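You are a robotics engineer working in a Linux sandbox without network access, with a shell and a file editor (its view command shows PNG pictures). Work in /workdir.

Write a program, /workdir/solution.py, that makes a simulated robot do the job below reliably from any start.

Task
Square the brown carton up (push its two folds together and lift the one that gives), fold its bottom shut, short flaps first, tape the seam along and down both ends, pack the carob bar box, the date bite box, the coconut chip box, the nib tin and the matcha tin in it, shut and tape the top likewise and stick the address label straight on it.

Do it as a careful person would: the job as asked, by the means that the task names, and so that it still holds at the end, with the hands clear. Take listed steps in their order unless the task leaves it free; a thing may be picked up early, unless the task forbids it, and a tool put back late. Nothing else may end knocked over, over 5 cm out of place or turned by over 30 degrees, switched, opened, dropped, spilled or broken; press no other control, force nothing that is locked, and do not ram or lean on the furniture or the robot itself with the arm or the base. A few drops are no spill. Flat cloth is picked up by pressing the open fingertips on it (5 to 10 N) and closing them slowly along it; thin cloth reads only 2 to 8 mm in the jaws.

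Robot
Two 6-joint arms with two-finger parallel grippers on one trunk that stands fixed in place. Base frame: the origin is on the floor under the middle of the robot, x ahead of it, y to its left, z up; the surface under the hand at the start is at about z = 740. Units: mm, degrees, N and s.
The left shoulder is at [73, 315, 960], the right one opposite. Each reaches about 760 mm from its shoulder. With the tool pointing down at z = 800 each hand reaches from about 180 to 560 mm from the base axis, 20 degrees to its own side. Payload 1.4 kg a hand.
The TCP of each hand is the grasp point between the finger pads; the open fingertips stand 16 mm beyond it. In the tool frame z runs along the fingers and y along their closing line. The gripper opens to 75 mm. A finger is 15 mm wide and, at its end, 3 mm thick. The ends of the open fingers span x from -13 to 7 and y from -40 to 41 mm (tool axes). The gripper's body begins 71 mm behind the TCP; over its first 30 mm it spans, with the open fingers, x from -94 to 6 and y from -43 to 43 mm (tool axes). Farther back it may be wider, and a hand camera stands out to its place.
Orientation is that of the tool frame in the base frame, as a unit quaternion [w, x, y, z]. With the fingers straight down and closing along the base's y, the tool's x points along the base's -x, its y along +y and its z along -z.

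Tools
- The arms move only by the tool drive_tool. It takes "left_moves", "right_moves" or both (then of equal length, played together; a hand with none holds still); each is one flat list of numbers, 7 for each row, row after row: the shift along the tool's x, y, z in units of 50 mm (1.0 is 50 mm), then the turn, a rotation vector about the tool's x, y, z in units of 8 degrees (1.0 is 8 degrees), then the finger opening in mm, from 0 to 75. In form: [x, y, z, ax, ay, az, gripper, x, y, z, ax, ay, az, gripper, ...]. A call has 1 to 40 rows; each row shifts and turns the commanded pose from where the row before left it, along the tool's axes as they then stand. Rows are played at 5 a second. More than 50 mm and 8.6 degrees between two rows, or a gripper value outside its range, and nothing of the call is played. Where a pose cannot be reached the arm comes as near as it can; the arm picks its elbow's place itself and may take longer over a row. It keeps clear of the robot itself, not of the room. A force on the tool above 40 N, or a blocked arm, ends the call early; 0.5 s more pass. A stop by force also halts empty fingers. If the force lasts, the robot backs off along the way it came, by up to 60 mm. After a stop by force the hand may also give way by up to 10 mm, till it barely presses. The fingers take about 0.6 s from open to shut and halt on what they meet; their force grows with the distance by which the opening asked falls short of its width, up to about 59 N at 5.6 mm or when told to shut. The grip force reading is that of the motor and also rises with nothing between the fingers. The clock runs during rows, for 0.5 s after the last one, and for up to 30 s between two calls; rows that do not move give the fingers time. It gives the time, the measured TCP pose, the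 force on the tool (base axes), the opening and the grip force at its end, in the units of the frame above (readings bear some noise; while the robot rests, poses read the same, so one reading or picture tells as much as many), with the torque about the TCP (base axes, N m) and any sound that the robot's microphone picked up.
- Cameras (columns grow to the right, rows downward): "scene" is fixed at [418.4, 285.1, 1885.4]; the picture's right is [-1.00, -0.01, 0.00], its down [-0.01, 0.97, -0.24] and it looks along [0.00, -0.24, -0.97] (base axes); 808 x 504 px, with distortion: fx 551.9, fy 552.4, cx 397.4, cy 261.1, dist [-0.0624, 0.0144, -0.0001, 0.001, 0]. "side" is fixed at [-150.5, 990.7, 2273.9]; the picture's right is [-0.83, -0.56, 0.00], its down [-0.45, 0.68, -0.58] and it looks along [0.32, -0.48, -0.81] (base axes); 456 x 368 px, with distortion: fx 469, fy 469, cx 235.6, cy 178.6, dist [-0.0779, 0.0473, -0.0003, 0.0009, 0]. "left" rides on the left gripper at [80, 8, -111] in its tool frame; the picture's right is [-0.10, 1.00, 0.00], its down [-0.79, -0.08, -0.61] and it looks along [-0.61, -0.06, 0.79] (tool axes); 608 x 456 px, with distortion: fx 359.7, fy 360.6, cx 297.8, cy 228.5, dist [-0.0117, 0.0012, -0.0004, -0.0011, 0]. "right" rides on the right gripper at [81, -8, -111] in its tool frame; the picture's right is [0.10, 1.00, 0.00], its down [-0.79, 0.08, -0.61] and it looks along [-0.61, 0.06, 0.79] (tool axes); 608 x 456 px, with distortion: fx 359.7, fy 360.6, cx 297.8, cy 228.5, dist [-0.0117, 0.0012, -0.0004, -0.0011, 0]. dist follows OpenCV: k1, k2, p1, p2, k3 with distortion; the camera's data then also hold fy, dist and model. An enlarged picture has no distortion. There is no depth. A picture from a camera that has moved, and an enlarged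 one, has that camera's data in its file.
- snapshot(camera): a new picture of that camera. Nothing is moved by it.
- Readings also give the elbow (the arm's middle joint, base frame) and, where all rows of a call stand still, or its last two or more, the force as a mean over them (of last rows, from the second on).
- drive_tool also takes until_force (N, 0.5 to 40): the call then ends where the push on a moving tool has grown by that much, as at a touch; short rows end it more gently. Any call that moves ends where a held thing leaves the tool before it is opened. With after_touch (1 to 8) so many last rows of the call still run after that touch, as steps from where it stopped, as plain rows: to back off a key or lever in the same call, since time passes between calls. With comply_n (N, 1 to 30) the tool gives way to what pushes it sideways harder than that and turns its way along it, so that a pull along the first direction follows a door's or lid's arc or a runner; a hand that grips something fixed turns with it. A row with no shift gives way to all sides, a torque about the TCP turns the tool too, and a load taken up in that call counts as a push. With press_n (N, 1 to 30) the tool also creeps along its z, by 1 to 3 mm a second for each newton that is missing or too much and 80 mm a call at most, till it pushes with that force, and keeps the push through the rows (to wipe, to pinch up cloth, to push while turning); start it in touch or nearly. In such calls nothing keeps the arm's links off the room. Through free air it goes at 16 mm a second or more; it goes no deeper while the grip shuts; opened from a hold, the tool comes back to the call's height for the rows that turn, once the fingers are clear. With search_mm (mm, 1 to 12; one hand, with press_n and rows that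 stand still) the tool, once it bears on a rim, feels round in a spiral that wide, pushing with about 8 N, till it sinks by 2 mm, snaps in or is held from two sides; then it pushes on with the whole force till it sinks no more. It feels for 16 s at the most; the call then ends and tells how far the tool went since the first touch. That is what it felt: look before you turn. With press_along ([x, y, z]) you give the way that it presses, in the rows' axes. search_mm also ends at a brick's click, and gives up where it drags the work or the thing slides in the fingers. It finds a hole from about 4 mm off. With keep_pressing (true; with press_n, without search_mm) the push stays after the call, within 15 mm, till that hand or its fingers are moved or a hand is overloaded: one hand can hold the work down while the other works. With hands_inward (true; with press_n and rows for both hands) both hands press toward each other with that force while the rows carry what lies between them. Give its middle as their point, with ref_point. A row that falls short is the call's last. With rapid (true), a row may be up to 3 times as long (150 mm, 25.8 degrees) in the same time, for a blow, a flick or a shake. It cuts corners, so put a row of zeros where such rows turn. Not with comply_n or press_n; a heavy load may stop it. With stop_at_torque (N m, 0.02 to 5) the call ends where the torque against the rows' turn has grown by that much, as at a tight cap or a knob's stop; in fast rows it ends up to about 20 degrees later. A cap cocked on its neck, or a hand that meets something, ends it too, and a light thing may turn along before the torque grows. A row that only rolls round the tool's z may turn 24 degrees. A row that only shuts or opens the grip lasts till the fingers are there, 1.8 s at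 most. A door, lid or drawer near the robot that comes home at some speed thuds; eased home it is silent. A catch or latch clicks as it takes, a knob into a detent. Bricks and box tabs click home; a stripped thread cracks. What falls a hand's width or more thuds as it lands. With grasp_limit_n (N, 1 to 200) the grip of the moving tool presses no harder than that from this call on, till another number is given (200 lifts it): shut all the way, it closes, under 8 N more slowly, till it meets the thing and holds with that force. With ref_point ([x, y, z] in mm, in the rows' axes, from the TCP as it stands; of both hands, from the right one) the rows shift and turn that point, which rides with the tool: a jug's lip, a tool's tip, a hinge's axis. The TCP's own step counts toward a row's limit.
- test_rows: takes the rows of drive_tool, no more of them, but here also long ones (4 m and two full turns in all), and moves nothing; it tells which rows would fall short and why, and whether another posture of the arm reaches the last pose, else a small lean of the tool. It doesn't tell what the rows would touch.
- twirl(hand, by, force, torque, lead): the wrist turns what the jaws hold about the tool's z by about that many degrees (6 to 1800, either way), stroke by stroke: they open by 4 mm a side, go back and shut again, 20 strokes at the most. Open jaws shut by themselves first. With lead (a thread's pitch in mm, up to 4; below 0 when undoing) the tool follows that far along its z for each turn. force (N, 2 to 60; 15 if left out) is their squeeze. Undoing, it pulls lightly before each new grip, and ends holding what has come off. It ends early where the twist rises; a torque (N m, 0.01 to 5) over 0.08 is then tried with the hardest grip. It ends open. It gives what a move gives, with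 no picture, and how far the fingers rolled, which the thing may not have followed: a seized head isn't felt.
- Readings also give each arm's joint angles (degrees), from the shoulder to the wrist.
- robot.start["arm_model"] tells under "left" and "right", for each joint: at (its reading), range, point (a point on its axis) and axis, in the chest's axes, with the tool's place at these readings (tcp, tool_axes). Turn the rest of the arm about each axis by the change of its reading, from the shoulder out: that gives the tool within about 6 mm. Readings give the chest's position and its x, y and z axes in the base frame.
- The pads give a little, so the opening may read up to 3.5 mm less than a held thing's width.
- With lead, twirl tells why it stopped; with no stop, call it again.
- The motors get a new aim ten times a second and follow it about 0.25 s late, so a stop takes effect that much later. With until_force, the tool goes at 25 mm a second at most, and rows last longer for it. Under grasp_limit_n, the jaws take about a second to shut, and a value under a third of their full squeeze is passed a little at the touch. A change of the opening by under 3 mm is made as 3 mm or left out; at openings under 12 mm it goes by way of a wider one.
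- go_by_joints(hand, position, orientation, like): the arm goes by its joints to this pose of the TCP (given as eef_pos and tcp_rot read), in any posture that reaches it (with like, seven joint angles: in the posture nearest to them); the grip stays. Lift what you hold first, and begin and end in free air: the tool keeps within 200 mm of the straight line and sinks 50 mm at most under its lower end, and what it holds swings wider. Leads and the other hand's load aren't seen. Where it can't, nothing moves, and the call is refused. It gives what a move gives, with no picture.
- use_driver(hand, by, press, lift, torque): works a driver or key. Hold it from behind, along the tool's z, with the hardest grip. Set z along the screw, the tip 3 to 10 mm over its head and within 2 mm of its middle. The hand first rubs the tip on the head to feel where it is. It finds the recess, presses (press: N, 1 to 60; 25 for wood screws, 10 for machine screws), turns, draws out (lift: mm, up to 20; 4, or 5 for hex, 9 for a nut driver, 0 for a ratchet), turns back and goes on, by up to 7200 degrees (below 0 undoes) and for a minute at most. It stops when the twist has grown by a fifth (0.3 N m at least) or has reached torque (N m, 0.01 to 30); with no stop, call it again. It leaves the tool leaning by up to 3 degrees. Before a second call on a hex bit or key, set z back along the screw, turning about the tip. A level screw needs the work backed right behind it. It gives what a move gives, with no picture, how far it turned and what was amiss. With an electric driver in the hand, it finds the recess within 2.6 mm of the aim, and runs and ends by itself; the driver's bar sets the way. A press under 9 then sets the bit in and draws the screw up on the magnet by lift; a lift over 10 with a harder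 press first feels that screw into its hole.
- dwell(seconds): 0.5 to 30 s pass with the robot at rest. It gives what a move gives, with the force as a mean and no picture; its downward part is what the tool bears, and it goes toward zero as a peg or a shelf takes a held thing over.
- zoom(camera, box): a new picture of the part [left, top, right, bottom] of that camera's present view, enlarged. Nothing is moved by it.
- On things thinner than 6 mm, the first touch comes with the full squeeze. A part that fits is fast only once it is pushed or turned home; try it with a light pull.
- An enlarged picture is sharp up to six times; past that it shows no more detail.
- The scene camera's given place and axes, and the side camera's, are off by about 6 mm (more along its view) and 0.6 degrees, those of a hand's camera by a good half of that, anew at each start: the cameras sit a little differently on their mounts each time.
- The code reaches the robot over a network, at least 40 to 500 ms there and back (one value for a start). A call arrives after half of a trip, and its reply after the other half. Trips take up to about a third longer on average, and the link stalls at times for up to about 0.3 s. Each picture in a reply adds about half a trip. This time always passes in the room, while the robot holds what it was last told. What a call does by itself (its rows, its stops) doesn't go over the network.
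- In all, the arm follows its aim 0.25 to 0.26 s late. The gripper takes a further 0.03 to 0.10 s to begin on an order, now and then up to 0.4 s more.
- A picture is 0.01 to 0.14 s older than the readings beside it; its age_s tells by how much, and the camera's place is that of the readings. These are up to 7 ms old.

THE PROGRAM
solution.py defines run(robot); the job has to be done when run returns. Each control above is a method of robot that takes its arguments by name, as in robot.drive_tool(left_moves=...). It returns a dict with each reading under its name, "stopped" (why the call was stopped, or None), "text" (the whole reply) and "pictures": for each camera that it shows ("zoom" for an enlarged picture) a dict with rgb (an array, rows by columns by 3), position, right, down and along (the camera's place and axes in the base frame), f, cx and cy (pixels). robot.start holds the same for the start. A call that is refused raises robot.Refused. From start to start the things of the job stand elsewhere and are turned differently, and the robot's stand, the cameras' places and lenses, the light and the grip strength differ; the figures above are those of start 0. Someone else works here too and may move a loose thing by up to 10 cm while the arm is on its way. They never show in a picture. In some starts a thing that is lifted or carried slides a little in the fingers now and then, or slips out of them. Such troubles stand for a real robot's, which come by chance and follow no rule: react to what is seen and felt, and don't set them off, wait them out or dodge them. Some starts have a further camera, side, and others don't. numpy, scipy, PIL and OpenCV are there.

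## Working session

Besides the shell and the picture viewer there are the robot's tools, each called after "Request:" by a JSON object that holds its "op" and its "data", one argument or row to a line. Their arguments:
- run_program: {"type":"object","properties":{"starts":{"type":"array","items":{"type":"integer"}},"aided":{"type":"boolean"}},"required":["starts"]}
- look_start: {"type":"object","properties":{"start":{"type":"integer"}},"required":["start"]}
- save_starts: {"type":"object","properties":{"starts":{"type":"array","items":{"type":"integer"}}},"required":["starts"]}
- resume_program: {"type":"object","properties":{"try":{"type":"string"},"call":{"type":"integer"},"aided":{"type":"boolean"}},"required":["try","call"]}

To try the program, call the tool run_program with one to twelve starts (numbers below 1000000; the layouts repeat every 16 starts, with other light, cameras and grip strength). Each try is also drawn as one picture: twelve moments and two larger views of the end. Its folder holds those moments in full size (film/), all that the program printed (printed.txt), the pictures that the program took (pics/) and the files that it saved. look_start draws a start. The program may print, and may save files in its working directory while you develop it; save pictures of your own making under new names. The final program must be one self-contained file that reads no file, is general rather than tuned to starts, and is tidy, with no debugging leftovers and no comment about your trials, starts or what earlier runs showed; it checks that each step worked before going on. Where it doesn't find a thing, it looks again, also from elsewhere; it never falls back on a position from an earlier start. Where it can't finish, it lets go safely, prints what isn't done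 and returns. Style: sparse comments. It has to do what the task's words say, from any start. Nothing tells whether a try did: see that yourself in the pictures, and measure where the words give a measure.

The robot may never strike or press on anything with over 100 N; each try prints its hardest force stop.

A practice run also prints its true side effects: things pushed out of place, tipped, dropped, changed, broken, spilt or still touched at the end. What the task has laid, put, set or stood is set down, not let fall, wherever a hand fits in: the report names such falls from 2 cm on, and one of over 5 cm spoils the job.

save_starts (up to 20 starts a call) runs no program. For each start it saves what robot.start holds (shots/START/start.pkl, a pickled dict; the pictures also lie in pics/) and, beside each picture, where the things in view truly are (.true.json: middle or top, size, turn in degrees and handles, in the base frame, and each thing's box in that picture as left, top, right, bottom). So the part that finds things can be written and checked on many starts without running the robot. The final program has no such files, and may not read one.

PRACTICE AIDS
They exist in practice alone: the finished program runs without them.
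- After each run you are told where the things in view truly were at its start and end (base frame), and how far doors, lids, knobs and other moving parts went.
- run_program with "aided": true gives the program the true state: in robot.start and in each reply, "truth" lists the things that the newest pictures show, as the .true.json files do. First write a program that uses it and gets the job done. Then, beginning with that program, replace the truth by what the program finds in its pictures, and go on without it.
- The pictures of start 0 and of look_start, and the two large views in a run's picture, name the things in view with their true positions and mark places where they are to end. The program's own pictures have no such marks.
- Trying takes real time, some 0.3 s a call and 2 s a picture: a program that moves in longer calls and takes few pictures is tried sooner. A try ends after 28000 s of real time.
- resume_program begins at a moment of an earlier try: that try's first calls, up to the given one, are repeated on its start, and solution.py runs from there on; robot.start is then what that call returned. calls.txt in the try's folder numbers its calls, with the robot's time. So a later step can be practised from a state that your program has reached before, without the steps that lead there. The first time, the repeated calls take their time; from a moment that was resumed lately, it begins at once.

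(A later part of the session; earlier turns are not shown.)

View /workdir/pics/m.png

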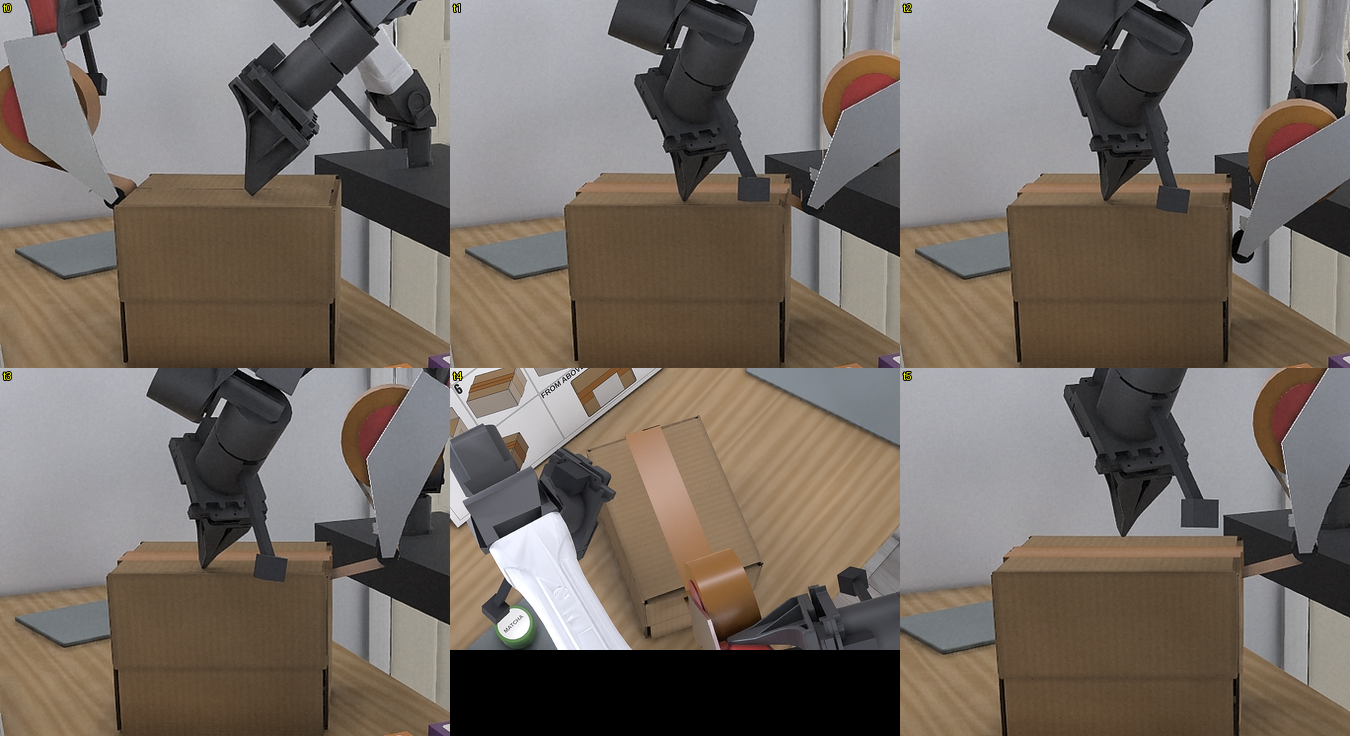

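```bash
cd /workdir; ls; wc -l dev/*.py; cat solution.py; ls runs | tail -5
```

```text
dev
mont.py
p.sh
pics
runs
shots
solution.py
start0
top.py
  162 dev/core.py
   27 dev/s1.py
    9 dev/s2.py
  400 dev/st.py
  180 dev/x.py
  778 total
import sys;sys.path.insert(0,'/workdir/dev')
from st import *
def run(robot):
    b=Bot(robot);G=gun_grasp(80,-38);c,K=true_box(b)
    tape(b,c,seam_yaw(K),919,G,True);b.view('scene',c+UP*50,180,'t4');b.view('side',c+UP*50,180,'t5')
052_start9
053_start9
054_start9
055_start9
056_start9
```

```bash
cd /workdir; cat dev/core.py; cat dev/x.py
```

```text
import numpy as np
import cv2
from scipy.spatial.transform import Rotation as Rot

rad, deg = np.radians, np.degrees
UP = np.array([0.0, 0.0, 1.0])
DOWN = np.diag([-1.0, 1.0, -1.0])
SIDE = {"left": 1, "right": -1}
LOW = np.array([-148, -88, 2, -88, 2, -118.0])
HIGH = np.array([173, 118, 175, 88, 178, 118.0])


def V(*a):
    return np.array(a, float)


def unit(v):
    return np.asarray(v, float) / np.linalg.norm(v)


def turn(axis, angle):
    return Rot.from_rotvec(unit(axis) * rad(angle)).as_matrix()


def rx(a):
    c, s = np.cos(rad(a)), np.sin(rad(a))
    return np.array([[1, 0, 0], [0, c, -s], [0, s, c]])


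def ry(a):
    c, s = np.cos(rad(a)), np.sin(rad(a))
    return np.array([[c, 0, s], [0, 1, 0], [-s, 0, c]])


def rz(a):
    c, s = np.cos(rad(a)), np.sin(rad(a))
    return np.array([[c, -s, 0], [s, c, 0], [0, 0, 1]])


def rotvec(R):
    return deg(Rot.from_matrix(R).as_rotvec())


def from_rotvec(v):
    return Rot.from_rotvec(rad(v)).as_matrix()


def wrap(a, period=360.0):
    return (a + period / 2) % period - period / 2


def tool(z, x):
    """Tool axes with the fingers along z and the camera's side towards x."""
    z = unit(z)
    x = unit(np.asarray(x, float) - z * (z @ x))
    return np.column_stack([x, np.cross(z, x), z])


def ik(hand, p, R):
    """Joint angles for a TCP pose and their least margin to a limit, in degrees."""
    s = SIDE[hand]
    w = p - R @ V(44, 0, 166.3) - V(60, 300 * s, 960)
    yaw = deg(np.arctan2(w[1], w[0]))
    N = rz(-yaw) @ R @ DOWN
    b = deg(np.arcsin(np.clip(-N[1, 2], -1, 1)))
    pitch = deg(np.arctan2(N[0, 2], N[2, 2]))
    c = deg(np.arctan2(N[1, 0], N[1, 1]))
    r = np.hypot(w[0], w[1]) - 20 + 74 * np.sin(rad(pitch))
    h = w[2] + 74 * np.cos(rad(pitch))
    d = np.hypot(r, h)
    dd = np.clip(d, 20, 516.2)
    bend = deg(np.arccos((dd * dd - 264 ** 2 - 252.24 ** 2) / (2 * 264 * 252.24)))
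    q2 = deg(np.arctan2(r, h) - np.arccos((dd * dd + 264 ** 2 - 252.24 ** 2) / (2 * 264 * dd)))
    q3 = bend + 13.76
    q = V(-s * yaw, q2, q3, wrap(pitch + 180 - q2 - q3), 90 + s * b, s * c)
    return q, min(np.min(q - LOW), np.min(HIGH - q), (512 - d) / 1.5)


def links(hand, q):
    """Shoulder, elbow, wrist pitch, wrist centre, TCP and tool axes for joint angles."""
    s = SIDE[hand]
    Z = rz(-s * q[0])
    a = V(60, 300 * s, 960) + Z @ V(20, 0, 0)
    b = a + Z @ ry(q[1]) @ V(0, 0, 264)
    c = b + Z @ ry(q[1] + q[2] - 90) @ V(245, 0, 60)
    P = Z @ ry(q[1] + q[2] + q[3] - 180)
    w = c + P @ V(0, 0, -74)
    R = P @ rx(s * (q[4] - 90)) @ rz(s * q[5]) @ DOWN
    return a, b, c, w, w + R @ V(44, 0, 166.3), R


def project(c, P):
    d = np.asarray(P, float) - c["position"]
    z = np.maximum(d @ c["along"], 1e-3)
    x, y = d @ c["right"] / z, d @ c["down"] / z
    if c.get("dist") is not None:
        k1, k2, p1, p2, k3 = c["dist"]
        r = np.minimum(x * x + y * y, 2.5)
        g = 1 + k1 * r + k2 * r * r + k3 * r ** 3
        x, y = x * g + 2 * p1 * x * y + p2 * (r + 2 * x * x), y * g + p1 * (r + 2 * y * y) + 2 * p2 * x * y
    return np.stack([c["cx"] + c["f"] * x, c["cy"] + c.get("fy", c["f"]) * y], -1)


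def rays(c, uv):
    uv = np.asarray(uv, float)
    n = np.stack([(uv[..., 0] - c["cx"]) / c["f"], (uv[..., 1] - c["cy"]) / c.get("fy", c["f"])], -1)
    if c.get("dist") is not None:
        n = cv2.undistortPoints(n.reshape(-1, 1, 2), np.eye(3), np.asarray(c["dist"], float)).reshape(n.shape)
    return n[..., :1] * c["right"] + n[..., 1:] * c["down"] + c["along"]


def on_plane(c, uv, z):
    d = rays(c, uv)
    return c["position"] + d * ((z - c["position"][2]) / d[..., 2:])


def jacobian(hand, q):
    """TCP velocity (m) and spin for one radian of each joint."""
    p, R = links(hand, q)[4:]
    J = np.zeros((6, 6))
    for i in range(6):
        p1, R1 = links(hand, q + 0.01 * np.eye(6)[i])[4:]
        D = R1 @ R.T
        J[:, i] = np.r_[(p1 - p) / 1000, D[2, 1], D[0, 2], D[1, 0]] / rad(0.01)
    return J


def chain(a, b, n, r0, r1=None):
    return np.column_stack([np.linspace(a, b, n), np.linspace(r0, r0 if r1 is None else r1, n)])


def placed(balls, p, R):
    return np.column_stack([p + balls[:, :3] @ R.T, balls[:, 3]])


def hand_balls(g=0):
    w = g / 2
    parts = [chain(V(-44, 0, -166), V(-44, 0, -120), 3, 33), chain(V(-20, 0, -125), V(65, 0, -113), 4, 7),
             [[80, 0, -111, 19]]]
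    for s in (1, -1):
        parts += [chain(V(-76, s * 25, -86), V(-12, s * 25, -86), 3, 20),
                  chain(V(-3, s * (w + 2), 11), V(-8, s * (w + 14), -62), 5, 6, 14),
                  chain(V(-22, s * (w + 5), -15), V(-72, s * (w + 14), -64), 4, 8, 14)]
    return np.vstack(parts)


def arm_balls(hand, p, R, g=0):
    a, b, c, w, p, R = links(hand, ik(hand, p, R)[0])
    return np.vstack([chain(a, b, 6, 42), chain(b, c, 6, 42, 36), chain(c, w, 3, 36), placed(hand_balls(g), p, R)])


def gap(A, B):
    return np.min(np.linalg.norm(A[:, None, :3] - B[None, :, :3], axis=2) - A[:, None, 3] - B[None, :, 3])


def box_gap(A, centre, axes, half):
    d = np.abs((A[:, :3] - centre) @ axes) - half
    return np.min(np.linalg.norm(np.maximum(d, 0), axis=1) + np.minimum(d.max(1), 0) - A[:, 3])


def trunk_gap(A):
    return min(box_gap(A[2:], V(0, 0, 885), np.eye(3), V(170, 430, 35)), np.min(np.hypot(A[:, 0], A[:, 1]) - A[:, 3]) - 28)
"""experiment harness"""
import sys, pickle, os, re
sys.path.insert(0,'/workdir/dev')
from core import *
from PIL import Image
np.set_printoptions(precision=1,suppress=True,linewidth=200)
def I(v): return ','.join(str(int(round(x))) for x in v)
class Bot:
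    calls=-1
    def __init__(s,robot):
        s.r=robot; s.truth={}; s.cmd={}; s.n=0; s.take(robot.start)
        s.grip={h:float(np.clip(robot.start[h+'_gripper_width'],0,75)) for h in SIDE}
        for h in SIDE:
            s.cmd[h]=s.pose(h)
            if robot.start[h+'_finger_force']>8: s.grip[h]=0
        s.sent=dict(s.cmd);s.dir={h:np.zeros(6) for h in SIDE};s.mem={}
        if robot.start['time_s']>0:
            import glob
            flat=lambda k:np.r_[k[0],k[1],k[2]]
            key=flat(s.key());best=(1e9,None)
            for f in sorted(glob.glob('/workdir/runs/*/state.pkl'))[::-1][:80]:
                with open(f,'rb') as fh:
                    try:
                        while 1:
                            k,v=pickle.load(fh);e=np.abs(flat(k)-key).sum()
                            if e<best[0]-1e-6: best=(e,v)
                    except EOFError: pass
            if best[0]<6: s.cmd,s.sent,s.dir,s.grip,s.calls,s.mem=best[1]
            print('resumed at',s.calls,'err',round(best[0],2))
            assert best[0]<6
    def key(s): return (s.last['time_s'],tuple(s.last['left_eef_pos']),tuple(s.last['right_eef_pos']))
    def save(s):
        with open('state.pkl','ab') as f: pickle.dump((s.key(),(s.cmd,s.sent,s.dir,s.grip,s.calls,s.mem)),f)
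    def take(s,r):
        s.calls+=1
        if 'left_eef_pos' in r: s.last=r
        for t in r.get('truth') or []: s.truth[t['name'].replace('brown carton ','')]=dict(t,seen=s.calls)
        return r
    def pose(s,h):
        q=s.last[h+'_tcp_rot']
        return np.array(s.last[h+'_eef_pos']),Rot.from_quat([q[1],q[2],q[3],q[0]]).as_matrix()
    def force(s,h): return np.array(s.last.get(h+'_mean force',s.last[h+'_wrist_force']))
    def state(s,tag='',hs=SIDE):
        o=f"[{tag}] #{s.calls}"
        for h in hs:
            p,R=s.pose(h);c,C=s.cmd[h]
            o+=f" | {h[0]} {I(p)} e{I(p-c)} r{np.linalg.norm(rotvec(R@C.T)):.0f} F{I(s.force(h))} w{s.last[h+'_gripper_width']:.0f}"
        if s.last.get('stopped'): o+=' STOP '+('touch' if 'as was asked' in s.last['stopped'] else s.last['stopped'][:150])
        for l in s.last['text'].split('\n'):
            if not l.startswith(('left_','right_','chest','time_s','left joints','right joints','truth','stopped','stops so far')): o+=' ## '+l[:200]
        print(o)
    def path(s,left=None,right=None,v=30,w=6,hold=2,tag=None,joint=False,comp=1.0,push={},ramp=3,**kw):
        """waypoints: (p,R[,grip]) lists of equal length; s.cmd is the wanted pose, s.sent the commanded one"""
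        W={h:x for h,x in (('left',left),('right',right)) if x}
        n=max(len(x) for x in W.values())
        cur={h:s.cmd[h] for h in W}; g=dict(s.grip); seq=[]
        for i in range(n):
            k=1;T={}
            for h in W:
                x=W[h][min(i,len(W[h])-1)]
                p=cur[h][0] if x[0] is None else np.array(x[0],float);R=cur[h][1] if x[1] is None else x[1]
                if len(x)>2: g[h]=x[2]
                T[h]=(p,R,rotvec(cur[h][1].T@R))
                k=max(k,int(np.ceil(np.linalg.norm(p-cur[h][0])/v-1e-6)),int(np.ceil(np.linalg.norm(T[h][2])/w-1e-6)))
            for j in range(1,k+1):
                row={}
                for h in W:
                    p0,R0=cur[h];p,R,rv=T[h]
                    if joint:
                        q0=ik(h,p0,R0)[0];row[h]=(*links(h,q0+(ik(h,p,R)[0]-q0)*j/k)[4:],g[h])
                    else: row[h]=(p0+(p-p0)*j/k,R0@from_rotvec(rv*j/k),g[h])
                seq.append(row)
            for h in W: cur[h]=T[h][:2]
        seq+=[seq[-1]]*hold
        for h in W:
            m=[ik(h,*x[h][:2])[1] for x in seq]
            if min(m)<0: x=seq[int(np.argmin(m))][h];print('  !! reach',h,round(min(m),1),x[0],ik(h,*x[:2])[0])
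        sent=dict(s.sent);d=dict(s.dir);q0={h:ik(h,*s.cmd[h])[0] for h in W};rows=[]
        w0=dict(s.mem.setdefault('push',{h:np.zeros(6) for h in SIDE}))
        for h,x in push.items(): s.mem['push'][h]=np.r_[x,np.zeros(6)][:6]
        for i,row in enumerate(seq):
            to={};k=1
            for h in W:
                q=ik(h,*row[h][:2])[0];d[h]=np.clip(d[h]+(q-q0[h])/0.12,-1,1);q0[h]=q
                f=V(.27,.95+.003*(np.hypot(*(links(h,q)[3][:2]-V(60,300*SIDE[h])))-330),.87,.72,.6,.55)
                wr=w0[h]+(s.mem['push'][h]-w0[h])*min(1,(i+1)/min(ramp,len(seq)))
                ff=deg(jacobian(h,q).T@wr/V(78,80,80,28,11,10)) if wr.any() else 0
                to[h]=links(h,np.clip(q+ff+comp*f*d[h]+s.mem.setdefault('trim',{k:np.zeros(6) for k in SIDE})[h],LOW+3,HIGH-3))[4:]
                k=max(k,int(np.linalg.norm(to[h][0]-sent[h][0])/49)+1,int(np.linalg.norm(rotvec(sent[h][1].T@to[h][1]))/8.4)+1)
            for j in range(k):
                o={}
                for h in W:
                    dp=(to[h][0]-sent[h][0])/(k-j);rv=rotvec(sent[h][1].T@to[h][1])/(k-j)
                    r=list(sent[h][1].T@dp/50)+list(rv/8)+[row[h][2]]
                    new=(sent[h][0]+dp,sent[h][1]@from_rotvec(rv))
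                    o[h]=(np.round(r,7),sent[h],new,row[h][:2],d[h]);sent[h]=new
                rows.append(o)
        ok=True
        for a in range(0,len(rows),40):
            part=rows[a:a+40]
            r=s.take(s.r.drive_tool(**{h+'_moves':[float(x) for o in part for x in o[h][0]] for h in W},**kw))
            m=re.search(r'in row (\d+)',r['stopped'] or '');k=min(int(m.group(1)),len(part))-1 if m else -1
            for h in W:
                row,s0,s1,want,dd=part[k][h];s.sent[h]=s1;s.cmd[h]=want;s.dir[h]=dd;s.grip[h]=row[6]
                if r['stopped'] or 'press_n' in kw or 'comply_n' in kw:
                    p,R=s.pose(h);e=s1[0]-s0[0]
                    if r['stopped'] and e@e>1e-6 and 'on the row' in r['stopped']: s.sent[h]=(s0[0]+e*((p-s0[0])@e)/(e@e),s1[1])
                    else: s.sent[h]=(p,R)
                    s.cmd[h]=(p,want[1])
            s.save()
            if 'out of reach' in r['text']:
                s.state('REACH',W)
                for h in W: s.joints(h,*s.pose(h))
                return False
            if r['stopped']: ok=False;break
        if tag or not ok: s.state(tag or 'stopped',W)
        return ok
    def go(s,h,p=None,R=None,g=None,**kw):
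        return s.path(**{h:[(p,R) if g is None else (p,R,g)]},**kw)
    def shift(s,h,d,**kw): return s.go(h,s.cmd[h][0]+np.array(d,float),**kw)
    def joints(s,h,p,R):
        q=Rot.from_matrix(R).as_quat()
        s.take(s.r.go_by_joints(hand=h,position=[float(x) for x in p],orientation=[float(q[3]),*map(float,q[:3])]))
        s.cmd[h]=s.sent[h]=(np.array(p,float),R);s.dir[h]=np.zeros(6);s.save()
    def dwell(s,t): s.take(s.r.dwell(seconds=t));s.save()
    def keep(s,p,name):
        if name:
            Image.fromarray(p['rgb']).save(name+'.png');pickle.dump((p,dict(s.truth),{k:v for k,v in s.last.items() if k not in('pictures','truth')}),open(name+'.pkl','wb'))
        return p
    def snap(s,cam,name=None):
        return s.keep(s.take(s.r.snapshot(camera=cam))['pictures'][cam],name)
    def zoom(s,cam,box,name=None):
        return s.keep(s.take(s.r.zoom(camera=cam,box=[int(x) for x in box]))['pictures']['zoom'],name)
    def view(s,cam,P,r,name=None):
        if not hasattr(s,'cams'): s.cams={}
        if cam in SIDE: s.cams[cam]=s.snap(cam)
        if cam not in s.cams: s.cams[cam]=s.r.start.get('pictures',{}).get(cam) or s.snap(cam)
        c=s.cams[cam];uv=project(c,P);k=r*c['f']/((np.array(P)-c['position'])@c['along']);H,Wd=c['rgb'].shape[:2]
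        uv=np.clip(uv,20,[Wd-20,H-20]);k=max(k,15)
        return s.zoom(cam,[max(0,uv[0]-k),max(0,uv[1]-k),min(Wd,uv[0]+k),min(H,uv[1]+k)],name)
    def angles(s,tag='',cam=None):
        if cam: s.snap(cam)
        t=s.truth.get('brown carton')
        print('   ',tag,f"{I(t['centre'])} y{t['yaw']:.0f} t{t['tilt']}" if t else '',' '.join(''.join(w[0] for w in k.split()[:2])+f"{t['now']:.3g}" for k,t in sorted(s.truth.items(),key=lambda x:x[0].split()[1:2]) if 'now' in t and t.get('seen',0)>=s.calls-3))
def look_at(cam,target,hand='right',up=(1,0,0)):
    """tool pose that puts the hand camera at cam looking at target"""
    al=V(-.61,0,.79);a=unit(np.array(target,float)-cam)
    A=tool(a,-np.array(up,float));B=tool(al,V(1,0,0))
    R=A@B.T
    return np.array(cam,float)-R@V(80,0,-111),R
def aim(hand,target,dirn,dist,xs,off=8):
    """tool pose whose camera sees target along dirn, off degrees from tool z; best roll among xs"""
    best=None
    for x in xs:
        R=tool(dirn,np.array(x,float))@ry(off)
        p=np.array(target,float)-unit(dirn)*dist-R@V(80,0,-111)
        m=ik(hand,p,R)[1]
        if best is None or m>best[0]: best=(m,p,R)
    return best
def tip(p,R,g=None):
    return (np.array(p,float)-R@V(0,0,16),R)+(() if g is None else (g,))
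def parts(b,cam='scene'):
    if cam:b.snap(cam)
    return {k:np.array(t['centre']) for k,t in b.truth.items() if t['seen']>=b.calls-1 and 'centre' in t}
def true_box(b,show=True):
    """centre, axes (x across seam, y seam to left wall, z to top) from truth"""
    b.snap('scene');b.snap('side');P=parts(b,None);T=b.truth
    M={'brown carton':V(-76.5,0,0),'back wall':V(76.5,0,0),'left wall':V(0,111.5,0),'right wall':V(0,-111.5,0)}
    for e,s in(('top',1),('bottom',-1)):
        for n,d in(('front',V(-1,0,0)),('back',V(1,0,0)),('left',V(0,1,0)),('right',V(0,-1,0))):
            k=f'{n} {e} flap'
            if k in P: a=rad(T[k]['now']);M[k]=d*(V(76.5,111.5,0)-36*np.sin(a))+V(0,0,s*(51+36*np.cos(a)))
    ks=[k for k in M if k in P];A=np.array([M[k] for k in ks]);B=np.array([P[k] for k in ks])
    U,S,Vt=np.linalg.svd((B-B.mean(0)).T@(A-A.mean(0)));R=U@Vt;d=np.linalg.det(R)
    c=B.mean(0)-R@A.mean(0)
    if show:print('    box',I(c),'seam',round(deg(np.arctan2(-R[0,1],R[1,1]))),'roll',round(deg(np.arcsin(R[2,1]))),'top',np.round(R[:,2]*100).astype(int),'n',len(ks),' '.join(''.join(w[0] for w in k.split()[:2])+f"{T[k]['now']:.0f}" for k in sorted(ks,key=lambda x:x.split()[1:2]+[x]) if 'now' in T[k] and k not in('back wall',)))
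    return c,R
def wall(b):
    T=b.truth;c=[(T[k]['seen'],T[k]['now'] if k!='back wall' else 180-T[k]['now']) for k in('left wall','right wall','back wall') if k in T]
    return max(c)[1] if c else -1
```

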